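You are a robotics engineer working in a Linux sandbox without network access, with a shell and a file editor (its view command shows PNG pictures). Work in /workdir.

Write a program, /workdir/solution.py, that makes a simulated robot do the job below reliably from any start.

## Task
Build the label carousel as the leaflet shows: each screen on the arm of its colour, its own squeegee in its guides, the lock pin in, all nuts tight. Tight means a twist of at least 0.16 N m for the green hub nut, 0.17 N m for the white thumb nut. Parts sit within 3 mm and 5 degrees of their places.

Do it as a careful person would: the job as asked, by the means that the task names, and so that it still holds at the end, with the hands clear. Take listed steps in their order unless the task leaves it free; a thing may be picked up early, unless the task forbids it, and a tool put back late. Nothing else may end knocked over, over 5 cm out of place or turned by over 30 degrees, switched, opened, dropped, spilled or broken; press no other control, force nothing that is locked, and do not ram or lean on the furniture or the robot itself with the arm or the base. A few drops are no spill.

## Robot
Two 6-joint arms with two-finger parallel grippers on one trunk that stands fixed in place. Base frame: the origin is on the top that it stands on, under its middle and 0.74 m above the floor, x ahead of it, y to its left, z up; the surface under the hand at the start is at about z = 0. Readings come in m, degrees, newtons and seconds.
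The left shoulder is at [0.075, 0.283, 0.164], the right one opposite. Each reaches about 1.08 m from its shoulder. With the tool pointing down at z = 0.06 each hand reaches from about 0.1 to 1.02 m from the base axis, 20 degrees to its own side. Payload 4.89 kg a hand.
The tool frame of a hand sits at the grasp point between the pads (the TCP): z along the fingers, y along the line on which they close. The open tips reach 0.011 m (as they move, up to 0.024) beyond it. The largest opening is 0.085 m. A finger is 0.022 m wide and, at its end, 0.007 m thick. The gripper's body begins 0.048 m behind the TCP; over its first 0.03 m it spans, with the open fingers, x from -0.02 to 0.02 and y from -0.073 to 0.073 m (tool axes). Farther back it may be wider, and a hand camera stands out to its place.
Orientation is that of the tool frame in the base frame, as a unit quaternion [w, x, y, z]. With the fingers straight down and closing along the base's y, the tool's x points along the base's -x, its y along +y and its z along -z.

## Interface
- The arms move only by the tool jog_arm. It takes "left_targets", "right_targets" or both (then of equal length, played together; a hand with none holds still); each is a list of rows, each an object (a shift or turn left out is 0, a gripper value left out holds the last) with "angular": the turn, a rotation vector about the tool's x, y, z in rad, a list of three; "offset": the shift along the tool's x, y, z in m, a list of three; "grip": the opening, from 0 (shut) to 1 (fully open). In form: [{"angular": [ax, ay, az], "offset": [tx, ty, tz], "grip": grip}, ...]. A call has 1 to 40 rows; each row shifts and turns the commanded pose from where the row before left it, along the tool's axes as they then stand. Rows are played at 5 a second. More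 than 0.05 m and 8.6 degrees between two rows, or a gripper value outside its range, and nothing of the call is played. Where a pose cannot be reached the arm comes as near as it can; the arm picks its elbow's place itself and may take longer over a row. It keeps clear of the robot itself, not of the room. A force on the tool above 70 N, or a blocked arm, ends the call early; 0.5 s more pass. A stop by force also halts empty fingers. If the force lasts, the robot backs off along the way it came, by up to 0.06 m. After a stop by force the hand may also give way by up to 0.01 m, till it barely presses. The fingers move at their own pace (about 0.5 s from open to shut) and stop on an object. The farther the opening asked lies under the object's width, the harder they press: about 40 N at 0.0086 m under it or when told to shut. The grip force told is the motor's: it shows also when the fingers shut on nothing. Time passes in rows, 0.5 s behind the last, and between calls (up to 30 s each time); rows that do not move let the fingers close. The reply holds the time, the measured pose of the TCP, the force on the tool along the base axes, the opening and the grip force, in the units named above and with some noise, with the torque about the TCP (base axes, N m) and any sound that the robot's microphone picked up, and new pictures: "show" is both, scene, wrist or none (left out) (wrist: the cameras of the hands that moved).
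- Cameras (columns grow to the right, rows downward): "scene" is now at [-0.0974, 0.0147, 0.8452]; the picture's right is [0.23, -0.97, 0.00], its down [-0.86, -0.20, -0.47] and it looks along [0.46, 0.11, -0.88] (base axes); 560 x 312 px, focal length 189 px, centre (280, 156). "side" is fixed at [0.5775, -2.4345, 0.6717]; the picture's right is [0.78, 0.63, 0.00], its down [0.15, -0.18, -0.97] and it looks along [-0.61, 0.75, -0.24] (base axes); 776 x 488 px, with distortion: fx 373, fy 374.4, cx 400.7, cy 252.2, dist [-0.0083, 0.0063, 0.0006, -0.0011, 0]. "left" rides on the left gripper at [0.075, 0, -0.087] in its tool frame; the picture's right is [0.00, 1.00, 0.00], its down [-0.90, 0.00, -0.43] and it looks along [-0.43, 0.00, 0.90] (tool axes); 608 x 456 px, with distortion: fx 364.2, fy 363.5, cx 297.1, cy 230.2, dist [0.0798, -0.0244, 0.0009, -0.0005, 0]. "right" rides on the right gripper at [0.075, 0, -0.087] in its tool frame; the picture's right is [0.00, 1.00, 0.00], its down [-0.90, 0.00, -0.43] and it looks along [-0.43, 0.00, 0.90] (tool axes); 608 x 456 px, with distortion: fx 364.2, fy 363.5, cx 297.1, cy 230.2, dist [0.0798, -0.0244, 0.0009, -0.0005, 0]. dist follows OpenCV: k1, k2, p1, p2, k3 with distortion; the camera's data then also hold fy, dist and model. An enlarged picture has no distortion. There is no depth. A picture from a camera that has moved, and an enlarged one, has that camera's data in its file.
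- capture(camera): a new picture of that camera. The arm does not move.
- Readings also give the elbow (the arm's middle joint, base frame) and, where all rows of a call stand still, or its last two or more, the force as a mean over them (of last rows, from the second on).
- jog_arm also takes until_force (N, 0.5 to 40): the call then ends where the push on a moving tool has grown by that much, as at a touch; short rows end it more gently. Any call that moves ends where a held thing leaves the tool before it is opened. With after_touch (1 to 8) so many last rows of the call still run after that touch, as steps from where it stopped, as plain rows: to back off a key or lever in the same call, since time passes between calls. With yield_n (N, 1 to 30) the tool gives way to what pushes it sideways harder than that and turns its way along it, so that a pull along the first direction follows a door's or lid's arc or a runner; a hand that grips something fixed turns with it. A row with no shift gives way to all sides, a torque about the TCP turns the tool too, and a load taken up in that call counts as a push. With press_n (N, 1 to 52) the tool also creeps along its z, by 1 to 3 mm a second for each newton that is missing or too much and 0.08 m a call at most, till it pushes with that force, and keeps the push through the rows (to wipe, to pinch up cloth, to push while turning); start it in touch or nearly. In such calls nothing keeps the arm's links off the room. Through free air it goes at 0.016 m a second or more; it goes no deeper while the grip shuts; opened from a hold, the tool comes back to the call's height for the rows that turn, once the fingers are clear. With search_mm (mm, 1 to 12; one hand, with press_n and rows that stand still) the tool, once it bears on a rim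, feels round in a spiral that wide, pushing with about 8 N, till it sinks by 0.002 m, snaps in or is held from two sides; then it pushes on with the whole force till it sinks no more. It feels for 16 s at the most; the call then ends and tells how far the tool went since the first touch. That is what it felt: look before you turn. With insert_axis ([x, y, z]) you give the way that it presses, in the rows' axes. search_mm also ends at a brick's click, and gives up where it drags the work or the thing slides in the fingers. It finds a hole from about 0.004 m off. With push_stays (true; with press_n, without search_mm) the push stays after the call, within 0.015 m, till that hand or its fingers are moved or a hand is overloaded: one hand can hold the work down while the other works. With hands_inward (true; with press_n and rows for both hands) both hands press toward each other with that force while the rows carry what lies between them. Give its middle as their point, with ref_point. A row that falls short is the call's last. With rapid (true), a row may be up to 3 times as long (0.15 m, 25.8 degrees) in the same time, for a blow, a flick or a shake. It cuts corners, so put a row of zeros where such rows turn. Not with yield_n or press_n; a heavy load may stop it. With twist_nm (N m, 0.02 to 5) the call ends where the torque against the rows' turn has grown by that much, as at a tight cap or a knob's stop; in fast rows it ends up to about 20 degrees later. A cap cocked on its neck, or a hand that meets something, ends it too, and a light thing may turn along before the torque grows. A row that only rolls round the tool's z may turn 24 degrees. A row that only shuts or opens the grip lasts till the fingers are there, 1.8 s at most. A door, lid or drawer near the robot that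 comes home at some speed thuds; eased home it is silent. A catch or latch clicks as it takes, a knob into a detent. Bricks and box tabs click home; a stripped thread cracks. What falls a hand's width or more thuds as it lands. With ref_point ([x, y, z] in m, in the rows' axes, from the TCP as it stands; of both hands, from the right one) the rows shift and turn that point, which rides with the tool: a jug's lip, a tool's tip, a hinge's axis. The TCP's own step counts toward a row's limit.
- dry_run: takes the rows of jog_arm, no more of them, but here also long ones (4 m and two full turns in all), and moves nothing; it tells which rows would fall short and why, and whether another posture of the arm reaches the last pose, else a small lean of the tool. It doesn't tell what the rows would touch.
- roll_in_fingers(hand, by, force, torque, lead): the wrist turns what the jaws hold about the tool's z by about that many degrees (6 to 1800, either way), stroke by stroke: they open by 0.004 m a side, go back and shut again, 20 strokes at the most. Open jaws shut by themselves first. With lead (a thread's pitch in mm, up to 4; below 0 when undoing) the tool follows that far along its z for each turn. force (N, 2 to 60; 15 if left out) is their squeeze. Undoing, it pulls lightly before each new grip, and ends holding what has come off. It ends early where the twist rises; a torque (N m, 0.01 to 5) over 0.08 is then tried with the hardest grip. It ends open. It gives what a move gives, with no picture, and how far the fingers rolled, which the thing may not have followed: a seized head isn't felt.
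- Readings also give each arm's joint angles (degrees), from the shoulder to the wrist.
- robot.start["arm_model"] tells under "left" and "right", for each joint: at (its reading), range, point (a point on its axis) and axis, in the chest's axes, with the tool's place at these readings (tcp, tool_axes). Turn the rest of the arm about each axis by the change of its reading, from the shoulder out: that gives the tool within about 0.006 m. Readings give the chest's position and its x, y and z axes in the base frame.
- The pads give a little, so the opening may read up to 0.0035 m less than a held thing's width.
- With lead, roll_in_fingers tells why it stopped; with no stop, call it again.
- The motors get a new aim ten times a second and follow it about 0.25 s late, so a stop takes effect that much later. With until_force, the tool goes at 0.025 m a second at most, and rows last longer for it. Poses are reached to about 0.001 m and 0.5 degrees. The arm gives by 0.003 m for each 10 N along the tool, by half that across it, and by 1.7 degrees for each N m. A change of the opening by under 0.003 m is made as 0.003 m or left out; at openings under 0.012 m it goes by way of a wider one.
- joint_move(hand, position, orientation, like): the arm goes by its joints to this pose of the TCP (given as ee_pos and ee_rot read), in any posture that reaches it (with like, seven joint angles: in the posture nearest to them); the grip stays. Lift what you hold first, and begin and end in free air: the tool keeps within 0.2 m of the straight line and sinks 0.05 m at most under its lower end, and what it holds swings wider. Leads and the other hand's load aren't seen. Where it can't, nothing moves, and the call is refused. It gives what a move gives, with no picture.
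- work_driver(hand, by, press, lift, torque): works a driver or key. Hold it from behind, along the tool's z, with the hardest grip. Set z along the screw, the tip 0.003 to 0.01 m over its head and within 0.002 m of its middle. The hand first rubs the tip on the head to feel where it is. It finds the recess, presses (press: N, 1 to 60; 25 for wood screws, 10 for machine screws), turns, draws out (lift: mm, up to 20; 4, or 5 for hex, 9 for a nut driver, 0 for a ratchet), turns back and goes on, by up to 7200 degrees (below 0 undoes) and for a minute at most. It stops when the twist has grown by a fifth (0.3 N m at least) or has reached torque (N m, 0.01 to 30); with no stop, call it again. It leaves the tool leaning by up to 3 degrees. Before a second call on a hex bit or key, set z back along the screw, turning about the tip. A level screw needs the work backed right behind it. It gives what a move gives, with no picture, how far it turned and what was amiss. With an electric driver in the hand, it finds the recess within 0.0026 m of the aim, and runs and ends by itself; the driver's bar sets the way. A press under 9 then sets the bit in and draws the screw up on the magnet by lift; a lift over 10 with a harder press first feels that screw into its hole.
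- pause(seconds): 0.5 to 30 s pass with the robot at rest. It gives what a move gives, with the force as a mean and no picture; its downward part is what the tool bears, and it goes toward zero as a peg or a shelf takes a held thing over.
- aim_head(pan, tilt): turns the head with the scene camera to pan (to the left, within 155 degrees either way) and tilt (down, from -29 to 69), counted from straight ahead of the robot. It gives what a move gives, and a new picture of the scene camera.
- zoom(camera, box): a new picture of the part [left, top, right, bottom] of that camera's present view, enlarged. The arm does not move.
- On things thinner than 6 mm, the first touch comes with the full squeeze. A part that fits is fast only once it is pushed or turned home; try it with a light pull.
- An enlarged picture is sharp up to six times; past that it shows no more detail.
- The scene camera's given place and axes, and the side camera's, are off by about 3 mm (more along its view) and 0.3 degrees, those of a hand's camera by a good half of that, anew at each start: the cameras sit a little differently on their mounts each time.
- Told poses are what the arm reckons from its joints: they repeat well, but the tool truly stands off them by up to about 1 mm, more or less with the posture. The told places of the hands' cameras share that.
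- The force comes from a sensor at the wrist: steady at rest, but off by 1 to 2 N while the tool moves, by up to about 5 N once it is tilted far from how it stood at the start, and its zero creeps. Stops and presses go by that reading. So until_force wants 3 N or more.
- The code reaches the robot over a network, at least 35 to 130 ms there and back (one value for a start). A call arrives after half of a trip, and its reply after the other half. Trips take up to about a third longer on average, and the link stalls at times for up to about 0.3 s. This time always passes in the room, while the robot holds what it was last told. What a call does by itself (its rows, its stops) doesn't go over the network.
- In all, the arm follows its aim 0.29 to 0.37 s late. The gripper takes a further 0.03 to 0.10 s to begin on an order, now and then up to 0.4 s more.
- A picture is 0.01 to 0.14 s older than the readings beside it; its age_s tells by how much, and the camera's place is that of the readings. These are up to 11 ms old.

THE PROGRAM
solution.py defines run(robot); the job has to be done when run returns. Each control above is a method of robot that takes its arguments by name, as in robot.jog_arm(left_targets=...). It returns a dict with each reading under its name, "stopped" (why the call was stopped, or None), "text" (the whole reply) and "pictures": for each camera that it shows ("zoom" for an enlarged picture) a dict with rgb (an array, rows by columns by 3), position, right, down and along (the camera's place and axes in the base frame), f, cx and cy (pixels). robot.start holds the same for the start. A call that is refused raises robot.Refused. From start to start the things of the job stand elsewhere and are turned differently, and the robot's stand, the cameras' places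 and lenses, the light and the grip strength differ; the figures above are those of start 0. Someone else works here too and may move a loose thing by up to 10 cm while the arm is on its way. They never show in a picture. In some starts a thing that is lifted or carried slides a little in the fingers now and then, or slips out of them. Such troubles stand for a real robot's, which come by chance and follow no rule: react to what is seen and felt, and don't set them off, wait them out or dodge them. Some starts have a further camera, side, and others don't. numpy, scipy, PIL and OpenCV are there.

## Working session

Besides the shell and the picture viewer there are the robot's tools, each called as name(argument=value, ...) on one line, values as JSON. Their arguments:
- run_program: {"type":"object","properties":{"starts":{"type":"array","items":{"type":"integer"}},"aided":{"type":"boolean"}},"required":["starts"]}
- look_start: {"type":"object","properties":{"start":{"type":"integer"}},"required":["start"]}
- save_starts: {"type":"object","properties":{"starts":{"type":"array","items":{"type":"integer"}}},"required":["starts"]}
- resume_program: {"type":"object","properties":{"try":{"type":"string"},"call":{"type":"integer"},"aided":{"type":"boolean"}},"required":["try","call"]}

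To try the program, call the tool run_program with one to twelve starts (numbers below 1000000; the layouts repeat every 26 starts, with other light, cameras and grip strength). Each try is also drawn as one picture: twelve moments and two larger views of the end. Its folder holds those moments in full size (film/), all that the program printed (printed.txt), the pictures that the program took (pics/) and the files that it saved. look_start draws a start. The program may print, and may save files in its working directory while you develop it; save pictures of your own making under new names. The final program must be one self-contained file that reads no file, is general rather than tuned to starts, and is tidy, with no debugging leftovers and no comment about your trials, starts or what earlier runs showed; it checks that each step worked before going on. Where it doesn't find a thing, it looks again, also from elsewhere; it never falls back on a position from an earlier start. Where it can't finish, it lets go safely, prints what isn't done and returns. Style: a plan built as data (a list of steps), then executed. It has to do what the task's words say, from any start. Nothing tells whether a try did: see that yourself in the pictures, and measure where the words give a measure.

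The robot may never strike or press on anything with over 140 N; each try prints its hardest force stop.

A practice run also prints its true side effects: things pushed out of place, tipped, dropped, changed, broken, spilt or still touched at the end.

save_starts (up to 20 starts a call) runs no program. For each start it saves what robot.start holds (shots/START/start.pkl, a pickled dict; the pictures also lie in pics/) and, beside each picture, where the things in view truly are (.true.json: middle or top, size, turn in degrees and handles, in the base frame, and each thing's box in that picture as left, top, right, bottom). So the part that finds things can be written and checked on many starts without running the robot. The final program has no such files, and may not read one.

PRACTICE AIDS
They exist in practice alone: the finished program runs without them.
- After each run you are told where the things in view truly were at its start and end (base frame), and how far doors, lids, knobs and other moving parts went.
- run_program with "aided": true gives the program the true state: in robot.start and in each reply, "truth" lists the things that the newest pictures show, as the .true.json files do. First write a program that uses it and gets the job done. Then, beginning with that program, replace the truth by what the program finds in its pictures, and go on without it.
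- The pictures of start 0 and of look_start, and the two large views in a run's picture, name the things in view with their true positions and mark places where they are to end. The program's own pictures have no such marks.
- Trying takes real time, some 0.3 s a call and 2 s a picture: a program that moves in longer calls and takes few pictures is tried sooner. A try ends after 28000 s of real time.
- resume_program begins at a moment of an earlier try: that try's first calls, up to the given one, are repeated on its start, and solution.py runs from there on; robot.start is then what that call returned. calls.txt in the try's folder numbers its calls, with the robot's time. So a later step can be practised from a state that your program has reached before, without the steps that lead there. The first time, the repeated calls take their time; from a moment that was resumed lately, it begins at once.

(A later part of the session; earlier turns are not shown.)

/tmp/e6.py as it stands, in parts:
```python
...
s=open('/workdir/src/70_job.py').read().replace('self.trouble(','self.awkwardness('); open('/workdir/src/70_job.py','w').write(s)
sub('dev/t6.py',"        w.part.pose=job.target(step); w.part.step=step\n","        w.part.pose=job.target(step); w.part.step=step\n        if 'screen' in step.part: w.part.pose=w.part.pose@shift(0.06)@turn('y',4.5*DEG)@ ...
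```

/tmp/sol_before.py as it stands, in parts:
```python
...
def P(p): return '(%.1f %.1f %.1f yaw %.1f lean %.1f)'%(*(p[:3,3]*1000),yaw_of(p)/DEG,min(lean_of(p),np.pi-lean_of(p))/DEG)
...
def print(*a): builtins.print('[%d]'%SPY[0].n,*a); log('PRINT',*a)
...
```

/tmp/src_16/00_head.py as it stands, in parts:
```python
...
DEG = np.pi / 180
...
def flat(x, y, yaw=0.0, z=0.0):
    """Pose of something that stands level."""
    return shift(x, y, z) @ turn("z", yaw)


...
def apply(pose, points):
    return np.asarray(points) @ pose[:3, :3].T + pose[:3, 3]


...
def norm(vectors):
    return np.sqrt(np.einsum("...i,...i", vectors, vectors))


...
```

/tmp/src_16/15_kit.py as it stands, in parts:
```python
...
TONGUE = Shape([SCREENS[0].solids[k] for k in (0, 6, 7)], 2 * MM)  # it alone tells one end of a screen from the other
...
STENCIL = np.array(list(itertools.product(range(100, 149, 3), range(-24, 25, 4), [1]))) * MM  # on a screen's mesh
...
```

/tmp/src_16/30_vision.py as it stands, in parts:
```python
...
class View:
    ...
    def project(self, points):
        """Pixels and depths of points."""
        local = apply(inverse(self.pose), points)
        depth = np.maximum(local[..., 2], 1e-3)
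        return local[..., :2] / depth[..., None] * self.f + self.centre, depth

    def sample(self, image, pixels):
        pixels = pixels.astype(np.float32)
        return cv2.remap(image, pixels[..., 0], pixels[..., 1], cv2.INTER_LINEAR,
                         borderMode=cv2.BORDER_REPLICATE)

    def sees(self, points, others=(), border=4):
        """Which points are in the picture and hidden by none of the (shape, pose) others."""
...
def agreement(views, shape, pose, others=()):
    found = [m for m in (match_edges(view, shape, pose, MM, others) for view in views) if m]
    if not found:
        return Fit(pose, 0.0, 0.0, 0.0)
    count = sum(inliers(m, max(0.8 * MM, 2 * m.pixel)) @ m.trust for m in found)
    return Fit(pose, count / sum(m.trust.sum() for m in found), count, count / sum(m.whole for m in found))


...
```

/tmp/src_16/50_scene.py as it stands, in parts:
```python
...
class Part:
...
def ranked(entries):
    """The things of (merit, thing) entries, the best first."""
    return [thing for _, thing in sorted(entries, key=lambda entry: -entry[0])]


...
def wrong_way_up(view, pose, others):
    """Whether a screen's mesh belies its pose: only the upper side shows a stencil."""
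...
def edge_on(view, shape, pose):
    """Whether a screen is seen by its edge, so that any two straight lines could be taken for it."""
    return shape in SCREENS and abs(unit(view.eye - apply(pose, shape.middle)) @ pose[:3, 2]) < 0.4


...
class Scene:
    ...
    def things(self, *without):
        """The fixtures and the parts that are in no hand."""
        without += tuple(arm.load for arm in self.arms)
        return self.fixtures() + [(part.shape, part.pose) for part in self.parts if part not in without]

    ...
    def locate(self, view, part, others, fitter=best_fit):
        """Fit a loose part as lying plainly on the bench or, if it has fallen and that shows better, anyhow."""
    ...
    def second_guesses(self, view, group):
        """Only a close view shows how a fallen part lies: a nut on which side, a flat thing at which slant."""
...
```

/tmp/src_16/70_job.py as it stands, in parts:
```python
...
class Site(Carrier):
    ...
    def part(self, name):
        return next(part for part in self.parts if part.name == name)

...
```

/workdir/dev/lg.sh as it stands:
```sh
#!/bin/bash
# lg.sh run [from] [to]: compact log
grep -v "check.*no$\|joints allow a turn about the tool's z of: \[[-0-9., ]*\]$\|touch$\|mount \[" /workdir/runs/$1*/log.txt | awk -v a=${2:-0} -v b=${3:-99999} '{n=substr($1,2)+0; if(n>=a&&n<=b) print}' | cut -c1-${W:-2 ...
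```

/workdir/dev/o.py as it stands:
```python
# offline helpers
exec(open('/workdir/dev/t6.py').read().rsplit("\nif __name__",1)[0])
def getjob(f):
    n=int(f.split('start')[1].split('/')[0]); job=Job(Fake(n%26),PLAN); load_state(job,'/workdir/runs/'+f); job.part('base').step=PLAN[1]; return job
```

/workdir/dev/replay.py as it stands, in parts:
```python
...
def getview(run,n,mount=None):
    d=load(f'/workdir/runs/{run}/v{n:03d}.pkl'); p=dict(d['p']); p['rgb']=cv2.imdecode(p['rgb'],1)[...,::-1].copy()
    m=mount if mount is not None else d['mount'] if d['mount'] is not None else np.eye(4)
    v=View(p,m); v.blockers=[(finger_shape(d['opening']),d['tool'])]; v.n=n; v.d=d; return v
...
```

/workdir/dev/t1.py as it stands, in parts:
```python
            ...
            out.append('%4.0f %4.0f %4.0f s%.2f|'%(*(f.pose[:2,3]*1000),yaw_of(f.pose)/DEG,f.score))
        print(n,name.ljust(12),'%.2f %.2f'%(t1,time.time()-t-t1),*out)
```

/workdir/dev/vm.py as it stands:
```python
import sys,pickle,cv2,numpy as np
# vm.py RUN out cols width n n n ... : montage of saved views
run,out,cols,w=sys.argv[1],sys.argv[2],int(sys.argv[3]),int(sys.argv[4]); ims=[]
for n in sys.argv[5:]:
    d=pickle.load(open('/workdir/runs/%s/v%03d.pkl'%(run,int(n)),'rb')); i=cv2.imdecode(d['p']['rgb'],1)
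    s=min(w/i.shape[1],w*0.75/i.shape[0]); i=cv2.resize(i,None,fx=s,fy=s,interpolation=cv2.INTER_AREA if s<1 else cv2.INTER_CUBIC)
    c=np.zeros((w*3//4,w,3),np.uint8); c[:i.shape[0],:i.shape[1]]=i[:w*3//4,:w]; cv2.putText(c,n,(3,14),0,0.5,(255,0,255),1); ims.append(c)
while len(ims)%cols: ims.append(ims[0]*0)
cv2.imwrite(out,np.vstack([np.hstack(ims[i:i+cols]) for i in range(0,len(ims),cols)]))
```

View /tmp/m.png

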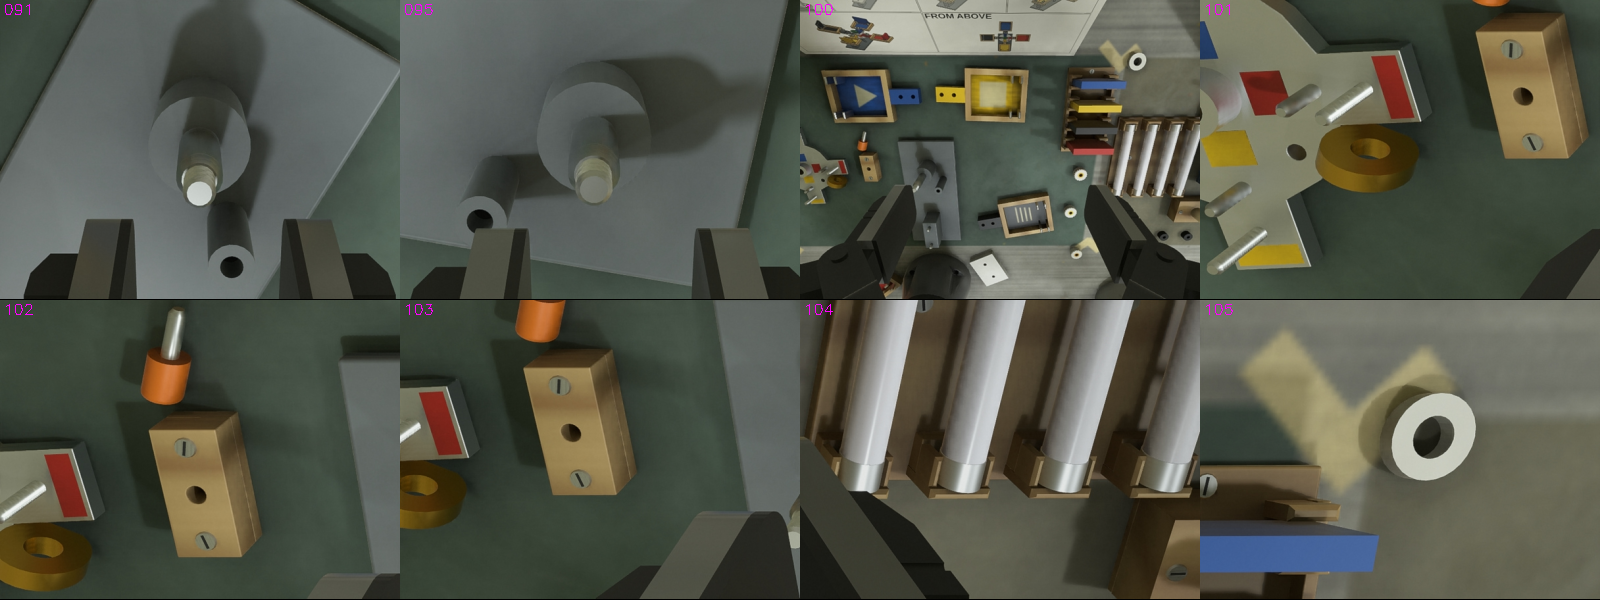

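```bash
cd /workdir && cat src/35_find.py; sed -n 1,60p dev/t6.py | cut -c1-260
```

```text
# ---------------------------------------------------------------- finding things

# For each colour: log(red / green), log(blue / green) and log(brightness), then how far each may be off.
PALETTE = {"white": (0.02, -0.1, 5.2, 0.15, 0.18, 0.5), "metal": (0.02, -0.16, 4.6, 0.15, 0.2, 0.6),
           "slate": (-0.03, -0.04, 4.3, 0.15, 0.22, 0.6), "black": (0.03, -0.1, 3.65, 0.17, 0.22, 0.5),
           "yellow": (0.19, -1.3, 4.55, 0.16, 0.7, 0.5), "red": (0.95, -0.2, 4.1, 0.4, 0.25, 0.5),
           "blue": (-0.37, 0.42, 4.25, 0.25, 0.27, 0.5), "green": (-0.55, -0.5, 4.1, 0.3, 0.3, 0.5),
           "orange": (0.53, -0.8, 4.3, 0.2, 0.5, 0.5), "wood": (0.2, -0.42, 4.7, 0.15, 0.22, 0.5),
           "brass": (0.22, -0.95, 4.3, 0.2, 0.65, 1.0), "dark": (0.2, -0.5, 3.2, 0.6, 0.9, 1.1),
           "amber": (0.32, -0.8, 4.5, 0.09, 0.3, 0.6)}


def tints(samples):
    """The colour of picture samples (..., samples, 3) in the terms of the palette."""
    red, green, blue = np.moveaxis(np.log(np.median(samples, -2) + 8.0), -1, 0)
    return np.stack([red - green, blue - green, (red + green + blue) / 3], -1)


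def colour_error(view, shape, pose, others=(), unseen=np.inf):
    """How unlike the shape's colours the picture is, whatever the light; up to 1 is a match."""
    seen, shown = {}, shape.solids if lean_of(pose) < 30 * DEG else shape.bodies  # the marks are on top
    for colour in shape.paint.keys() & {solid.colour for solid in shown}:
        points = apply(pose, shape.paint[colour])
        points = points[view.sees(points, others)]
        if len(points) > 3:
            seen[colour] = tints(view.sample(view.rgb, view.project(points[None])[0])[0])
    if shape.solids[0].colour not in seen:
        return unseen
    expected = np.array([PALETTE[colour] for colour in seen])
    errors = np.array(list(seen.values())) - expected[:, :3]
    errors[:, 2] -= np.average(errors[:, 2], weights=expected[:, 5] ** -2)
    return float(np.abs(errors / expected[:, 3:]).max())


def hue_errors(view, shape, poses):
    """How unlike the shape's first colour the picture is, for each of many poses."""
    colour = shape.solids[0].colour
    points, expected = shape.paint[colour], np.array(PALETTE[colour])
    points = points[::len(points) // 15 + 1] @ poses[:, :3, :3].transpose(0, 2, 1) + poses[:, None, :3, 3]
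    return np.abs((tints(view.sample(view.rgb, view.project(points)[0])) - expected[:3]) / expected[3:])[:, :2].max(1)


def edge_directions(tone):
    """An image's edges as complex numbers of about unit size, with the angles of their normals doubled."""
    slope = np.nan_to_num(cv2.Sobel(tone, -1, 1, 0, scale=1 / 8) + 1j * cv2.Sobel(tone, -1, 0, 1, scale=1 / 8))
    return ((slope ** 2).sum(-1) / ((np.abs(slope) ** 2).sum(-1) + 0.02 ** 2)).astype(np.complex64)


def edge_field(view, corner, size, cell, level):
    """The edge directions of the picture when it is laid on a level plane."""
    plane = np.array([[cell, 0, corner[0]], [0, cell, corner[1]], [0, 0, level], [0, 0, 1]])
    lens = np.array([[view.f, 0, view.centre[0]], [0, view.f, view.centre[1]], [0, 0, 1]])
    warp = lens @ (inverse(view.pose) @ plane)[:3]
    pixel = (view.eye[2] - level) / view.f
    tone = cv2.GaussianBlur(view.tone, (0, 0), max(0.3, 0.5 * cell / pixel))
    return edge_directions(cv2.warpPerspective(tone, warp, size, flags=cv2.INTER_LINEAR | cv2.WARP_INVERSE_MAP,
                                               borderValue=(np.nan,) * 3))


def candidates(view, shape, rest, low, high, count):
    """The poses between low and high in which the resting shape's outline and colour show best."""
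    rows = shape.edges(apply(inverse(rest.pose), 50 * UP))
    points, tangents = apply(rest.pose, rows[:, :3]), rows[:, 3:6] @ rest.pose[:3, :3].T
    keep = np.abs(points[:, 2] - rest.level) < 7.5 * MM
    middle = complex(*apply(rest.pose, shape.middle)[:2])
    places = points[keep, :2] @ [1, 1j] - middle
    normals = -(tangents[keep, :2] @ [1, 1j]) ** 2 * np.sqrt(rows[keep, 6])
    extent = np.abs(places).max()
    cell = np.clip(extent / 16, 0.9 * MM, 2.6 * MM)
    corner = low - extent
    size = [fft.next_fast_len(int(length / cell) + 2) for length in high - low + 2 * extent]
    spectrum = fft.fft2(edge_field(view, corner, size, cell, rest.level))
    turns = int(2 * np.pi * extent / (1.7 * cell) / rest.symmetry) if rest.symmetry else 1
    peaks = []
    for yaw in np.arange(turns) * 2 * np.pi / turns / max(rest.symmetry, 1):
        turned = places * np.exp(1j * yaw) / cell
        template = np.zeros(size[::-1], np.complex64)
        np.add.at(template, (np.rint(turned.imag).astype(int), np.rint(turned.real).astype(int)),
                  normals * np.exp(2j * yaw) / np.abs(normals).sum())
        scores = np.ascontiguousarray(fft.ifft2(spectrum * fft.fft2(template).conj()).real)
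        ys, xs = np.nonzero((scores > 0.2) & (scores == cv2.dilate(scores, np.ones((7, 7)))))
        peaks += [(scores[y, x], complex(*corner) + complex(x, y) * cell, yaw) for y, x in zip(ys, xs)]
    peaks = sorted((peak for peak in peaks if low[0] <= peak[1].real <= high[0] and low[1] <= peak[1].imag <= high[1]),
                   key=lambda peak: -peak[0])[:3000]
    if not peaks:
        return []
    centred = shift(-middle.real, -middle.imag) @ rest.pose
    poses = np.array([flat(place.real, place.imag, yaw) @ centred for _, place, yaw in peaks])
    best = []
    for i in np.argsort(0.15 * np.maximum(hue_errors(view, shape, poses), 0.8) - [peak[0] for peak in peaks]):
        if len(best) < count and all(abs(peaks[i][1] - peaks[k][1]) > 0.5 * extent
                                     or abs(wrap(peaks[i][2] - peaks[k][2])) > 40 * DEG for k in best):
            best.append(i)
    return poses[best]


def likeness(view, colour):
    """How like a colour each pixel is, from zero to one."""
    expected = np.array(PALETTE[colour])
    off = tints(cv2.GaussianBlur(view.rgb, (0, 0), 1.5)[..., None, :]) - expected[:3]
    errors = norm((off / expected[3:])[..., :2]) ** 2
    if colour == "black":  # it is less green than the mat, and darker than grey things
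        errors += (off[..., :2].sum(-1) / 0.14) ** 2 + (np.maximum(off[..., 2] - 0.2, 0) / 0.6) ** 2
    return np.exp(-errors).astype(np.float32)


def standing_out(half, view, image, poses, offset):
    """For each pose of a box, how much more the image shows just inside the box's outline than just outside."""
    signs = np.array([np.roll([0, a, b], axis) for axis in range(3) for a in (-1, 1) for b in (-1, 1)])
    tangents = (signs == 0) * half
    sights = (view.eye - poses[:, None, :3, 3]) @ poses[:, :3, :3] - signs * half
    across = np.cross(tangents, unit(sights))
    lengths = norm(across) * (((sights * signs) > 0).sum(-1) == 1)
    outward = unit(across * (across * signs).sum(-1, keepdims=True)) * offset
    points = np.hstack([signs * half + t * tangents + side * outward for side in (-1, 1) for t in (-0.7, 0, 0.7)])
    pixels = view.project(points @ poses[:, :3, :3].transpose(0, 2, 1) + poses[:, None, :3, 3])[0]
    shown = view.sample(image, pixels).reshape(-1, 2, 3, 12).mean(2)
    return ((shown[:, 0] - shown[:, 1]) * lengths).sum(1) / lengths.sum(1)


def breed(poses, views, images, merit, size, random):
    """Shake and thin out the poses of a thing of some size, by their merit in ever sharper images; the best first."""
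    for offset in np.geomspace(5 * MM, 1.5 * MM, 6):
        place, merits = poses[:, :3, 3].mean(0), np.full(len(poses), -1.0)
        blurred = [(view, cv2.GaussianBlur(image, (0, 0), 0.6 * offset * view.f / norm(view.eye - place)))
                   for view, image in zip(views, images)]
        for _ in range(25):
            tried = poses.copy()
            tried[:, :3, 3] += random.normal(0, 0.6 * offset, (len(poses), 3))
            turned = Rotation.from_rotvec(random.normal(0, offset / size, (len(poses), 3)))
            tried[:, :3, :3] = poses[:, :3, :3] @ turned.as_matrix()
            scores = np.mean([merit(view, image, tried, offset) for view, image in blurred], axis=0)
            poses[scores > merits], merits = tried[scores > merits], np.maximum(scores, merits)
        betters = ((norm(poses[:, None, :3, 3] - poses[:, :3, 3]) < 0.03) & (merits > merits[:, None])).sum(1)
        poses = poses[np.argsort(-merits / (1 + betters) ** 0.3)[:len(poses) // 2]]  # no one place takes them all
    return poses


def tumble(views, half, colour, place, random, count=2000):
    """Poses near a place in which a box of a colour stands out in all the views, bred from random ones."""
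    images = [likeness(view, colour) for view in views]
    points = random.uniform([-0.15, -0.15, 0], [0.15, 0.15, 0.12], (15 * count, 1, 3)) + place * [1, 1, 0]
    shown = np.prod([view.sample(image, view.project(points)[0]) + 0.05 for view, image in zip(views, images)],
                    axis=0, dtype=float)
    poses = np.tile(np.eye(4), (count, 1, 1))
    poses[:, :3, 3] = random.choice(points[:, 0], count, p=shown[:, 0] / shown.sum())
    poses[:, :3, :3] = Rotation.from_quat(random.normal(size=(count, 4))).as_matrix()
    return breed(poses, views, images, partial(standing_out, half), half.max(), random)


def lining_up(rows, view, image, poses, _):
    """For each pose of some rows of edges, how well they run along those in an image of edge directions."""
    ends = [view.project(points @ poses[:, :3, :3].transpose(0, 2, 1) + poses[:, None, :3, 3])[0]
            for points in (rows[:, :3], rows[:, :3] + MM * rows[:, 3:6])]
    normals = -(unit(ends[1] - ends[0]) @ [1, 1j]) ** 2
    return (view.sample(image, ends[0]) @ [1, -1j] * normals).real.mean(1)


def leanings(view, shape, pose, random, count=1000):
    """Poses in which a flat thing leans on something, and shows where it would if it lay at the given one."""
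    rows, middle = shape.edges(apply(inverse(pose), view.eye)), apply(pose, shape.middle)
    rows = random.permutation(rows[rows[:, 6] >= 1] - [*shape.middle, 0, 0, 0, 0])[:100]
    poses, sight = np.tile(pose, (count, 1, 1)), (view.eye - middle) / (view.eye - middle)[2]
    poses[:, :3, 3] = middle + np.outer(random.uniform(0, 0.1, count) - middle[2], sight)
    poses[:, :3, :3] = Rotation.from_rotvec(random.normal(0, [0.5, 0.5, 0.1], (count, 3))).as_matrix() @ pose[:3, :3]
    field = edge_directions(view.tone)
    poses = breed(poses, [view], [np.dstack([field.real, field.imag])], partial(lining_up, rows), shape.radius, random)
    return poses @ shift(*-shape.middle)


def blade_shows(views, shape, pose, others):
    """How well the pictures bear out that a squeegee's blade is on the side where a pose has it."""
    points, total = apply(pose, BLADE), 0.0
    for view in views:
        alike = view.sample(likeness(view, "amber"), view.project(points[None])[0])[0]
        total += np.mean((alike - 0.3) * view.sees(points, [(shape, pose), *others]))
    return total


# offline dry planning over saved survey states (layout numbers): simulates the whole plan without a robot
exec(open('/workdir/dev/map.py').read().split("if __name__=='__main__':\n    ims")[0])
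def short(n): return ''.join(x[:3] for x in n.split()).replace('thunut','tn').replace('squ','Q').replace('scr','S')
def dry(job,first=2):
    out=[]
    def fake_aside(part,goals,suits,ghosts):
        w=next(filter(None,(job.detour(part,r,goals,suits,ghosts) for r in (part.rest.then,part.rest) if r)),None)
        if w is None: raise Trouble(part.name+' cannot be reached')
        out.append('<%s %s%.1f%s>'%(short(part.name),w.arm.side[0],w.cost,('/' if w.grasp.slant else '')+(' side%.0f'%(1e3*norm(sidestep(part)[:2,3])) if sidestep(part)[:2,3].any() else ''))); part.pose=w.goal
    job.set_aside=fake_aside; job.search=lambda s:None; job.check_seat=lambda s:None
    W=[]
    job.take=lambda w:W.append(w)
    def fake_seize(w): out.append('DRAG'+w.arm.side[0]+str(six(inverse(w.part.pose@shift(0.061))@w.goal@shift(0.061)).round()[[0,1,5]])); w.part.pose=w.goal; w.arm.load_pose=np.eye(4)
    job.seize=fake_seize; job.let_go=lambda a:None; job.remeasure=lambda a,p:0
    for a in job.arms: a.feel=lambda *a:None
    try: job.set_up(PLAN[1]); out.append('h%.2f l%.0f'%(job.hardship(job.part('base').pose),job.leeway(job.part('base').pose)*1e3))
    except Trouble as t: out.append('FAIL site %s'%t); return out
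    for step in PLAN[first:]:
        if step.skill is Job.straighten:
            s=job.part(step.host); nut=next(p for p in job.mounted() if p.step.host==step.host)
            try: a,g,t=job.choose(s,wall_grasps(s),[raised(s.pose,2*MM)@shift(x) for x in (-0.01,0,0.012)]); b=job.choose(nut,list(filter(upright_grasp,grasps(nut.shape,nut.rest))),alike(level(nut.pose),nut.rest))[0]; out.append('s'+a.side[0]+b.side[0])
            except Trouble as t: out.append('NOSTRAIGHT %s'%t)
        if not any(p.name==step.part for p in job.loose()): continue
        try: job.fetch(step); w=W[-1]
        except Trouble as t: out.append('FAIL %s: %s'%(step.part,t)); break
        if sidestep(w.part)[:2,3].any(): out.append('side%.0f'%(1e3*norm(sidestep(w.part)[:2,3])))
        if w.cost>1.2 or ('squee' in step.part and w.grasp.width<0.02): out.append('%s:%s%.1f'%(short(step.part),w.arm.side[0],w.cost))
        w.part.pose=job.target(step); w.part.step=step
        if 'screen' in step.part: w.part.pose=w.part.pose@shift(0.06)@turn('y',4.5*DEG)@shift(-0.06)
        if step.part=='thumb nut': h=job.part(step.host); h.pose=w.part.pose@inverse(step.seat)@h.step.seat
        for a in job.arms: a.joints=PARKING[a.side]+(0.3 if a is w.arm else 0)
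    else:
        base=job.part('base').pose
        ab=[level(base)@turn("z",h*DEG)@aimed([0.23*d,0,0.08],d,0,20*DEG) for d in (0.45,0.35) for h in (45,-45,135,-135,0,90,-90,180)]
        out.append('v'+'/'.join(str(int((job.space(a,job.things()+[job.clutter],0.07).clearance(a.chain.solve(ab),BERTH)>0).sum())) for a in job.arms))
    return out
def culprit(job,arm,tool,opening,obst):
    q=arm.chain.solve(tool)
    if not np.isfinite(q).all(): return 'noIK'
    if arm.chain.margin(q)[0]<0: return 'range'
    out=[]
    for sh,po in job.surroundings()+obst+[(TABLE,np.eye(4))]:
        sp=job.space(arm,[],opening); sp.obstacles=Space(arm.chain,sp.hand,[(sh,po)],sp.other_arm).obstacles; sp.other_arm=(sp.other_arm[0]+5,sp.other_arm[1])
        c=sp._clearance(q,0)[0]; sp.obstacles=[]
        if c<=0 and c<sp._clearance(q,0)[0]: out.append('%s%.0f'%(([short(k) for k in KINDS if KINDS[k].shape is sh]+[k[:4] for k in ('WALLS','LEAFLET','TABLE') if globals()[k] is sh]+['ROBO']*(sh in ROBOT_FRAME)+['fix'])[0],c*1e3))
    sp=job.space(arm,[],opening); sp.obstacles=[]; c=sp._clearance(q,0)[0]
    if c<=0: out.append('arms%.0f'%(c*1e3))
    return '+'.join(out) or 'ok'
def why(job,part,poses=None):
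    for arm in job.arms:
        r=Counter(culprit(job,arm,p@g.tool,g.width+2*GAP,job.things(part))+'/'+culprit(job,arm,raised(p@g.tool,ABOVE),g.width+2*GAP,job.things(part)) for g in grasps(part.shape,part.rest) for p in (poses or alike(part.pose,part.rest))[::3 if not part.rest.symm
        print('  ',arm.side,dict(sorted(r.items(),key=lambda kv:len(kv[0]))[:24]))
if __name__=='__main__':
  for n in map(int,sys.argv[1:]):
    job=layout(n); t=time.time()
    print(n,' '.join(dry(job)),'%.0fs'%(time.time()-t),flush=True)
```

```bash
cd /workdir && grep -v "dry_run" runs/053_start215/log.txt | awk '{n=substr($1,2)+0; if(n>=260&&n<=760) print}' | grep -v "check hub nut.*score 0.[0-4]" | cut -c1-150 | head -50; python dev/vm.py 053_start215 /tmp/m.png 4 400 $(ls runs/053_start215/v*.pkl | sed 's/.*\/v//; s/.pkl//' | sort -n | awk '$1>264' | head -4) $(ls runs/053_start215/v*.pkl | sed 's/.*\/v//; s/.pkl//' | sort -n | awk '$1>725' | head -4)
```

```text
[264 t475 c113] INJECT hub nut (408.5 373.0 107.0 yaw 62.8 lean 0.4)
[265 t476 c113] PRINT screw on hub nut (rotor): the right arm did not get where it was sent (injected drop)
[265 t476 c113] PRINT screw on hub nut (rotor): the hub nut is not in the fingers
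[268 t482 c113]   check hub nut (409.9 374.9 79.6 yaw -176.7 lean 0.9) score 0.55 n 93 col 1.66 no
[272 t493 c113]   check hub nut (406.8 376.3 78.6 yaw -176.7 lean 1.0) score 0.57 n 95 col 1.78 no
[279 t506 c130]   check hub nut (461.1 172.1 29.5 yaw -92.2 lean 81.6) score 0.58 n 138 col 1.34 no
[279 t506 c130]   check hub nut (461.1 172.1 29.5 yaw -92.2 lean 81.6) score 0.58 n 138 col 1.34 no
[279 t506 c133]   check hub nut (481.9 149.7 32.8 yaw -2.9 lean 84.8) score 0.56 n 133 col 1.38 no
[279 t506 c133]   check hub nut (481.9 149.7 32.8 yaw -2.9 lean 84.8) score 0.56 n 133 col 1.38 no
[279 t506 c135]   check hub nut (462.0 170.4 18.3 yaw -95.2 lean 81.6) score 0.63 n 137 col 1.31 no
[279 t506 c135]   check hub nut (462.0 170.4 18.3 yaw -95.2 lean 81.6) score 0.63 n 137 col 1.31 no
[281 t506 c150]   check hub nut (397.8 456.1 16.2 yaw -178.1 lean 84.0) score 0.82 n 47 col inf no
[281 t506 c150]   check hub nut (397.8 456.1 16.2 yaw -178.1 lean 84.0) score 0.82 n 47 col inf no
[281 t506 c151]   check hub nut (411.1 461.8 14.5 yaw 173.0 lean 89.1) score 0.78 n 81 col 2.23 no
[281 t506 c152]   check hub nut (411.1 461.8 14.5 yaw 173.0 lean 89.1) score 0.78 n 81 col 2.23 no
[285 t506 c171]   check hub nut (296.4 134.2 19.5 yaw -102.9 lean 81.3) score 0.55 n 89 col 1.69 no
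[285 t506 c171]   check hub nut (296.4 134.2 19.5 yaw -102.9 lean 81.3) score 0.55 n 89 col 1.69 no
[291 t578 c183]   check hub nut (432.3 444.1 13.8 yaw 94.8 lean 83.2) score 0.64 n 46 col inf no
[291 t578 c183]   check hub nut (432.3 444.1 13.8 yaw 94.8 lean 83.2) score 0.64 n 46 col inf no
[291 t578 c184]   check hub nut (431.0 458.8 16.2 yaw 93.2 lean 83.1) score 0.71 n 39 col inf no
[291 t578 c184]   check hub nut (431.0 458.8 16.2 yaw 93.2 lean 83.1) score 0.71 n 39 col inf no
[291 t578 c185]   check hub nut (431.5 457.8 14.7 yaw -88.2 lean 88.1) score 0.69 n 27 col inf no
[291 t578 c185]   check hub nut (431.5 457.8 14.7 yaw -88.2 lean 88.1) score 0.69 n 27 col inf no
[291 t578 c185]   check hub nut (428.4 444.2 14.3 yaw 94.6 lean 82.1) score 0.73 n 58 col 1.77 no
[291 t578 c185]   check hub nut (428.4 444.2 14.3 yaw 94.6 lean 82.1) score 0.73 n 58 col 1.77 no
[291 t578 c187]   check hub nut (431.8 451.3 15.0 yaw -179.2 lean 0.0) score 0.59 n 18 col 1.41 no
[291 t578 c187]   check hub nut (431.8 451.3 15.0 yaw -179.2 lean 0.0) score 0.59 n 18 col 1.41 no
[291 t578 c189]   check hub nut (425.1 453.5 14.8 yaw 45.6 lean 82.7) score 0.60 n 77 col 1.21 no
[291 t578 c189]   check hub nut (425.1 453.5 14.8 yaw 45.6 lean 82.7) score 0.60 n 77 col 1.21 no
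[293 t578 c206]   check hub nut (366.3 368.2 99.9 yaw 179.2 lean 9.0) score 0.56 n 118 col 0.75 no
[293 t578 c206]   check hub nut (366.3 368.2 99.9 yaw 179.2 lean 9.0) score 0.56 n 118 col 0.75 no
[297 t578 c232]   check hub nut (315.5 403.5 17.6 yaw 92.7 lean 88.6) score 0.71 n 103 col inf no
[297 t578 c232]   check hub nut (315.5 403.5 17.6 yaw 92.7 lean 88.6) score 0.71 n 103 col inf OK
[297 t578 c235]   check hub nut (332.2 390.2 87.4 yaw -87.5 lean 89.4) score 0.55 n 131 col 1.61 no
[297 t578 c235]   check hub nut (332.2 390.2 87.4 yaw -87.5 lean 89.4) score 0.55 n 131 col 1.61 no
[298 t578 c243]   check hub nut (386.1 375.1 77.0 yaw -150.1 lean 89.6) score 0.51 n 88 col 0.20 no
[298 t578 c243]   check hub nut (386.1 375.1 77.0 yaw -150.1 lean 89.6) score 0.51 n 88 col 0.20 OK
[299 t578 c250]   check hub nut (431.6 444.2 14.1 yaw 93.1 lean 83.1) score 0.76 n 43 col inf no
[299 t578 c250]   check hub nut (431.6 444.2 14.1 yaw 93.1 lean 83.1) score 0.76 n 43 col inf no
[299 t578 c250]   check hub nut (431.3 457.3 17.0 yaw 85.8 lean 90.0) score 0.59 n 23 col inf no
[299 t578 c250]   check hub nut (431.3 457.3 17.0 yaw 85.8 lean 90.0) score 0.59 n 23 col inf no
[308 t685 c273]   check hub nut (386.7 379.3 81.2 yaw -147.9 lean 89.1) score 0.50 n 85 col 0.21 no
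[308 t685 c273]   check hub nut (386.7 379.3 81.2 yaw -147.9 lean 89.1) score 0.50 n 85 col 0.21 no
[308 t685 c275]   check hub nut (360.6 361.0 91.4 yaw 71.5 lean 82.7) score 0.53 n 104 col 0.10 no
[308 t685 c275]   check hub nut (360.6 361.0 91.4 yaw 71.5 lean 82.7) score 0.53 n 104 col 0.10 no
[312 t693 c282]   check hub nut (364.7 458.9 15.0 yaw -155.6 lean 0.0) score 0.80 n 21 col inf no
[312 t693 c282]   check hub nut (364.7 458.9 15.0 yaw -155.6 lean 0.0) score 0.80 n 21 col inf no
[312 t693 c283]   check hub nut (373.5 435.8 17.0 yaw 152.7 lean 90.0) score 0.78 n 12 col inf no
[312 t693 c283]   check hub nut (373.5 435.8 17.0 yaw 152.7 lean 90.0) score 0.78 n 12 col inf no
[312 t693 c284]   check hub nut (375.4 444.6 16.2 yaw -166.8 lean 88.0) score 0.53 n 7 col 0.21 no
```

View /tmp/m.png

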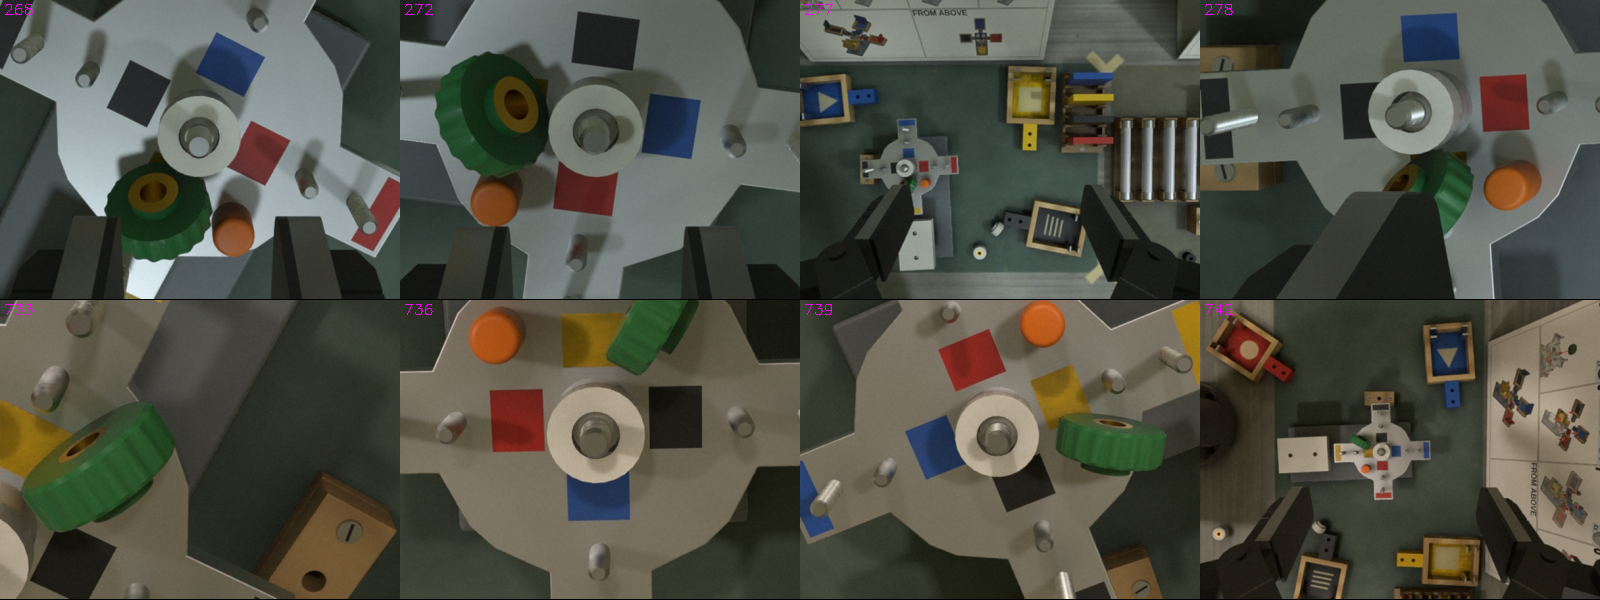

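```bash
cd /workdir && bash dev/lg.sh 053_start232 285 700 | grep -v dry_run | cut -c1-190 | head -50; python dev/vm.py 053_start232 /tmp/m.png 4 400 $(ls runs/053_start232/v*.pkl | sed 's/.*\/v//; s/.pkl//' | sort -n | awk '$1>291' | head -4) $(ls runs/053_start232/v*.pkl | sed 's/.*\/v//; s/.pkl//' | sort -n | awk '$1>470' | head -4)
```

```text
[290 t529 c36]      > jog_arm {} heard: thud
[290 t529 c36] INJECT red screen (377.7 242.3 241.7 yaw 161.9 lean 19.6)
[291 t530 c36] PRINT slide on yellow screen (rotor): the right arm did not get where it was sent (injected drop)
[291 t530 c36] PRINT slide on yellow screen (rotor): the red screen is not in the fingers
[468 t1232 c438] WAY yellow screen right cost 0.07 pick (527.7 212.7 26.6 yaw -93.6 lean 0.0) place (336.8 310.3 88.8 yaw -179.9 lean 0.0)
[472 t1242 c438]   check yellow screen (532.0 275.9 -0.3 yaw -93.5 lean 0.0) score 0.92 n 472 col 0.51 OK
[484 t1260 c439]   held score 0.95 n 313 change in tool [ 0.29  0.75  0.32  0.12 -0.    0.11] opening 23.9
[484 t1260 c441]   host rotor score 0.76 n 295 (399.8 309.9 54.2 yaw -180.0 lean 1.2) change [ 0.02  0.52  0.22 -0.98  0.68 -0.03] 2 views
[488 t1267 c441]   lower off [-0.14  0.09 22.74] F [ 0.1  0.6 -0.7] M [-0.08 -0.05 -0.03] open 23.9
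[491 t1270 c441]   lower off [-0.24 -0.31 14.04] F [0.1 0.7 1.8] M [-0.1   0.04 -0.01] open 23.9
[492 t1287 c441]      > jog_arm {'press_n': 8, 'search_mm': 3} the right tool went since the first touch: [-0.0002, 0.0011, -0.0013]
[494 t1288 c441]   lower off [-0.34  0.99 13.04] F [-2.5  1.   2.2] M [-0.13  0.   -0.04] open 23.9
[497 t1291 c441]   lower off [-0.64  0.99 12.84] F [0.3 1.  1.8] M [-0.13 -0.03 -0.04] open 23.9
[498 t1294 c441] PRINT slide on yellow screen (rotor): the yellow screen does not go down
[503 t1299 c441]   held score 0.95 n 309 change in tool [-0.59  0.06 -1.06  0.04  2.62  0.35] opening 23.9
[503 t1299 c443]   host rotor score 0.77 n 299 (400.2 309.9 54.0 yaw -179.1 lean 1.0) change [-0.35 -0.02 -0.23  0.27  0.03  0.82] 2 views
[507 t1306 c443]   lower off [-0.47  0.83 14.14] F [0.1 0.8 1.5] M [-0.13  0.04 -0.03] open 23.9
[510 t1309 c443]   lower off [-0.57  0.83 14.04] F [0.3 0.8 2.4] M [-0.16  0.04 -0.04] open 23.9
[511 t1316 c443]      > jog_arm {'press_n': 8, 'search_mm': 3} the right tool went since the first touch: [-0.0012, -0.0007, 0.0002] | stopped in row 3 (right hand): it sank and bears again,
[513 t1317 c443]   lower off [-1.57 -0.07 14.04] F [0.6 1.1 2.3] M [-0.15  0.02 -0.03] open 23.9
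[516 t1320 c443]   lower off [-1.37  0.33 13.94] F [0.1 0.9 2.5] M [-0.15 -0.01 -0.04] open 23.9
[517 t1323 c443] PRINT slide on yellow screen (rotor): the yellow screen does not go down
[520 t1329 c443]   held score 0.96 n 312 change in tool [ 0.07 -0.16 -0.25  0.26 -0.18  0.01] opening 23.9
[527 t1339 c443]   check yellow screen (0.6 243.5 -0.1 yaw -30.0 lean 0.0) score 0.95 n 351 col 0.59 OK
[527 t1339 c443] WAY yellow screen right cost 0.79 pick (48.2 216.0 26.7 yaw -30.0 lean 0.0) place (345.1 309.0 88.8 yaw -179.1 lean 0.0)
[531 t1342 c444]   check yellow screen (0.5 243.4 -0.0 yaw -30.0 lean 0.1) score 0.96 n 343 col 0.79 OK
[543 t1361 c444]   held score 0.95 n 300 change in tool [ 0.53  0.46  0.65  0.07  0.15 -0.21] opening 23.9
[543 t1361 c446]   host rotor score 0.76 n 376 (400.3 309.9 53.8 yaw -179.5 lean 1.1) change [-0.17 -0.03 -0.17 -0.09  0.06 -0.32] 2 views
[546 t1367 c446]   lower off [-0.92  0.6  22.91] F [ 0.5  0.6 -0.5] M [-0.09  0.02  0.  ] open 23.9
[549 t1370 c446]   lower off [-0.92  0.2  13.61] F [-0.4  0.6  2.2] M [-0.1   0.02 -0.02] open 23.9
[550 t1384 c446]      > jog_arm {'press_n': 8, 'search_mm': 3} the right tool went since the first touch: [-0.0012, -0.001, 0.0002] | stopped in row 3 (right hand): it sank and bears again, 
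[552 t1386 c446]   lower off [-1.92 -0.5  13.51] F [0.8 0.8 1.7] M [-0.12  0.07 -0.03] open 23.9
[555 t1389 c446]   lower off [-1.62 -0.   13.51] F [0.3 0.6 2.3] M [-0.16  0.05 -0.03] open 23.9
[556 t1392 c446] PRINT slide on yellow screen (rotor): the yellow screen does not go down
[561 t1396 c446]   held score 0.96 n 301 change in tool [-0.13  0.14 -0.05  0.21  0.03 -0.03] opening 23.9
[561 t1396 c449]   host rotor score 0.76 n 383 (400.4 309.8 53.8 yaw -179.2 lean 0.9) change [-0.08  0.13 -0.06  0.11 -0.21  0.26] 2 views
[565 t1403 c449]   lower off [ 0.02  0.56 22.57] F [ 0.4  0.4 -0.7] M [-0.06  0.02 -0.01] open 23.9
[568 t1406 c449]   lower off [-0.38  0.36 13.37] F [-0.3  0.8  1.5] M [-0.12  0.06 -0.03] open 23.9
[569 t1412 c449]      > jog_arm {'press_n': 8, 'search_mm': 3} the right tool went since the first touch: [-0.001, -0.0009, 0.0003] | stopped in row 3 (right hand): it sank and bears again, 
[571 t1414 c449]   lower off [-1.38 -0.14 13.67] F [0.6 0.7 1.6] M [-0.09  0.05 -0.03] open 23.9
[574 t1417 c449]   lower off [-1.28  0.16 13.67] F [-0.1  0.5  2.1] M [-0.12  0.02 -0.01] open 23.9
[575 t1419 c449] PRINT slide on yellow screen (rotor): the yellow screen does not go down
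[578 t1424 c449]   held score 0.95 n 298 change in tool [-0.11  0.1  -0.15  0.18  0.06  0.  ] opening 23.9
[585 t1434 c449]   check yellow screen (90.6 295.8 -0.4 yaw -89.9 lean 0.0) score 0.96 n 343 col 0.23 OK
[585 t1434 c449] WAY yellow screen right cost 0.69 pick (90.7 230.6 28.2 yaw -89.9 lean 12.0) place (335.1 308.8 90.6 yaw -179.2 lean 12.0)
[589 t1438 c449]   check yellow screen (90.3 295.8 -0.6 yaw -89.8 lean 0.1) score 0.96 n 261 col 0.37 OK
[598 t1451 c449] INJECT yellow screen (232.1 281.9 88.7 yaw -126.7 lean 2.2)
[599 t1453 c449] PRINT slide on yellow screen (rotor): the right arm did not get where it was sent (injected drop)
[599 t1453 c449] PRINT slide on yellow screen (rotor): the yellow screen is not in the fingers
[604 t1459 c465]   check yellow screen (183.6 292.1 -0.1 yaw -115.5 lean 0.3) score 0.90 n 514 col 0.27 OK
```

View /tmp/m.png

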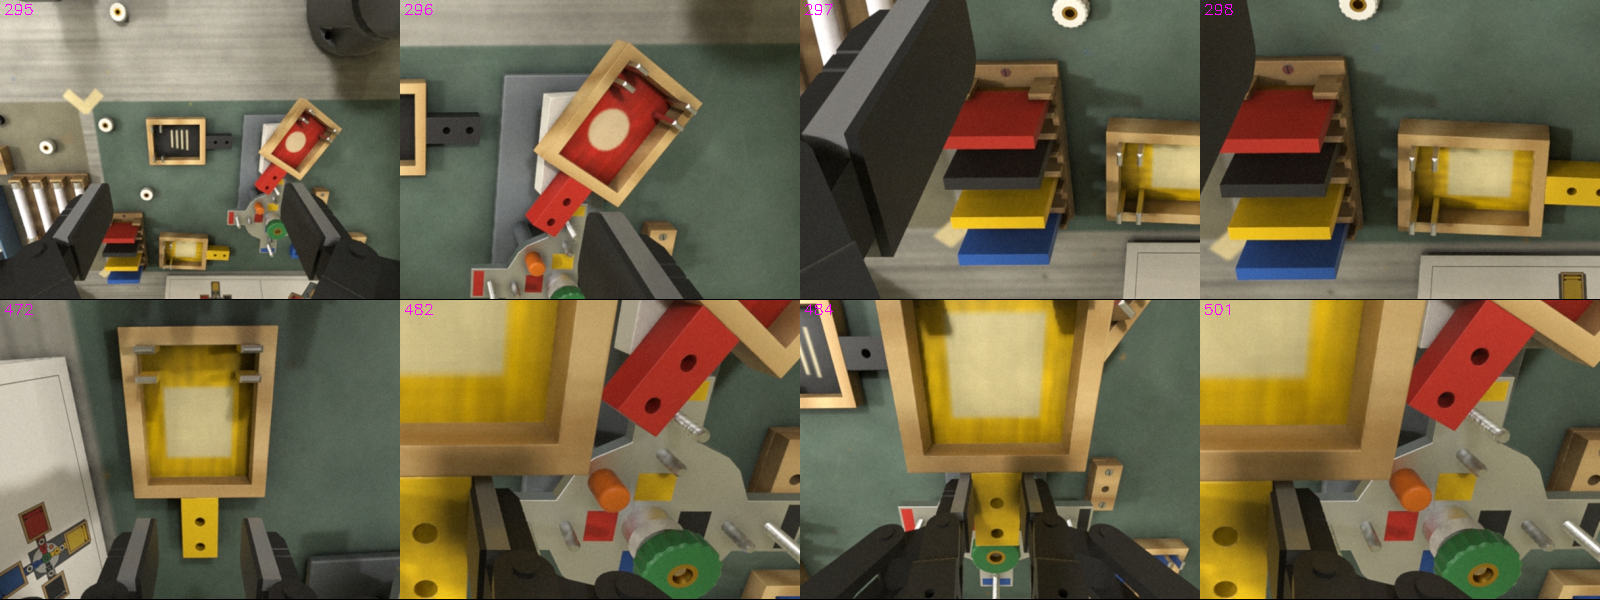

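```bash
cd /workdir && grep "check red screen" runs/053_start232/log.txt | awk '{n=substr($1,2)+0; if(n>=292) print}' | grep "(3[0-9][0-9]\.[0-9] 2[0-9][0-9]" | cut -c1-150 | head -20; grep -n "def getview" -A14 dev/*.py | head -40; grep -n "^PAINT\|^def getjob" dev/*.py
```

```text
[296 t536 c43]   check red screen (362.2 268.0 84.7 yaw 145.5 lean 10.5) score 0.82 n 378 col 0.58 no
[303 t581 c81]   check red screen (361.6 268.4 85.3 yaw 145.7 lean 11.0) score 0.90 n 403 col 0.35 no
[303 t581 c81]   check red screen (361.6 268.4 85.2 yaw 145.7 lean 11.0) score 0.90 n 403 col 0.35 no
[303 t581 c84]   check red screen (361.6 267.7 79.2 yaw 145.3 lean 9.5) score 0.65 n 291 col 0.33 no
[315 t626 c110]   check red screen (361.5 268.0 83.8 yaw 145.5 lean 10.1) score 0.93 n 405 col 0.19 no
[315 t626 c110]   check red screen (361.5 268.0 83.8 yaw 145.5 lean 10.1) score 0.93 n 404 col 0.19 no
[315 t626 c114]   check red screen (358.2 278.0 99.3 yaw 143.6 lean 11.2) score 0.48 n 223 col 0.83 no
[323 t657 c133]   check red screen (354.6 297.3 24.0 yaw 146.9 lean 5.1) score 0.62 n 178 col 0.43 no
[337 t717 c163]   check red screen (361.1 268.1 78.9 yaw 145.0 lean 8.1) score 0.74 n 346 col 0.22 no
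[353 t793 c213]   check red screen (361.4 268.3 85.3 yaw 145.6 lean 10.9) score 0.88 n 396 col 0.36 no
[353 t793 c213]   check red screen (361.4 268.3 85.3 yaw 145.6 lean 10.9) score 0.87 n 396 col 0.36 no
[353 t793 c216]   check red screen (360.7 271.5 74.9 yaw 147.1 lean 5.6) score 0.52 n 230 col 0.36 no
[409 t990 c317]   check red screen (360.8 278.5 81.3 yaw 144.9 lean 4.5) score 0.54 n 206 col 0.67 no
[416 t1018 c333]   check red screen (361.0 262.6 83.2 yaw 145.3 lean 10.8) score 0.50 n 234 col 0.21 no
[420 t1040 c342]   check red screen (361.5 268.3 84.7 yaw 145.6 lean 10.6) score 0.91 n 396 col 0.32 no
[420 t1040 c342]   check red screen (361.5 268.3 84.6 yaw 145.6 lean 10.6) score 0.91 n 395 col 0.32 no
[420 t1040 c345]   check red screen (361.6 268.0 78.3 yaw 145.6 lean 7.0) score 0.74 n 309 col 0.36 no
[446 t1138 c401]   check red screen (361.5 267.9 83.9 yaw 145.5 lean 10.2) score 0.94 n 400 col 0.20 no
[446 t1138 c401]   check red screen (361.5 267.9 83.9 yaw 145.5 lean 10.2) score 0.94 n 400 col 0.20 no
[446 t1138 c404]   check red screen (360.4 279.7 105.7 yaw 144.6 lean 4.9) score 0.52 n 242 col 1.03 no
dev/replay.py:4:def getview(run,n,mount=None):
dev/replay.py-5-    d=load(f'/workdir/runs/{run}/v{n:03d}.pkl'); p=dict(d['p']); p['rgb']=cv2.imdecode(p['rgb'],1)[...,::-1].copy()
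dev/replay.py-6-    m=mount if mount is not None else d['mount'] if d['mount'] is not None else np.eye(4)
dev/replay.py-7-    v=View(p,m); v.blockers=[(finger_shape(d['opening']),d['tool'])]; v.n=n; v.d=d; return v
dev/replay.py-8-def numbers(run): return sorted(int(os.path.basename(f)[1:-4]) for f in glob.glob(f'/workdir/runs/{run}/v[0-9]*.pkl'))
dev/o.py:3:def getjob(f):
dev/t7.py:19:def getjob(f):
```

```bash
cd /workdir && cat > /tmp/p4.py <<'EOF'
exec(open("/workdir/dev/o.py").read())
R='053_start232'
job=getjob(R+'/state_9.pkl'); s=job.part('red screen'); job.parts.remove(s); job.fallen.add(s.name)
for n in (296,303,315,353,420,446):
    c=getview(R,n); g=Part(s.name,flat(0.3615,0.268,145.5*DEG,0.066))
    gs=ranked(job.second_guesses(c,[g]))[:1]; g=gs[0]
    others=job.things()
    f=job.locate(c,g,others)
    pts=apply(f.pose,STENCIL); seen=c.sees(pts,others)
    tones=c.sample(c.tone,c.project(pts[seen][None])[0])[0]
    print(n,P(f.pose),'%.2f %.2f'%(f.score,f.share),'edge',edge_on(c,s.shape,f.pose),'tongue %.2f'%agreement([c],TONGUE,f.pose,others).score,'wrong',wrong_way_up(c,f.pose,others),seen.mean(),np.percentile(norm(tones-np.median(tones,0)),92), f.pose[2,2])
EOF
python /tmp/p4.py
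```

```text
296 (362.3 265.2 68.9 yaw 145.6 lean 10.5) 0.84 0.82 edge False tongue 0.85 wrong False 0.7194570135746606 0.544644 0.9831590828503208
303 (361.7 265.2 69.4 yaw 145.6 lean 10.9) 0.87 0.81 edge False tongue 0.82 wrong False 0.6787330316742082 0.50504375 0.9818959466857738
315 (361.6 265.3 68.4 yaw 145.6 lean 10.3) 0.92 0.85 edge False tongue 0.90 wrong False 0.6515837104072398 0.48031068 0.9839347949135893
353 (361.4 265.2 69.5 yaw 145.6 lean 10.8) 0.85 0.80 edge False tongue 0.78 wrong False 0.7873303167420814 0.56784296 0.9822548392974426
420 (361.5 265.2 68.8 yaw 145.5 lean 10.5) 0.90 0.85 edge False tongue 0.87 wrong False 0.7013574660633484 0.53719425 0.9831005259407205
446 (361.6 265.1 68.5 yaw 145.6 lean 10.4) 0.91 0.83 edge False tongue 0.82 wrong False 0.6515837104072398 0.4609724 0.9835948523179808
```

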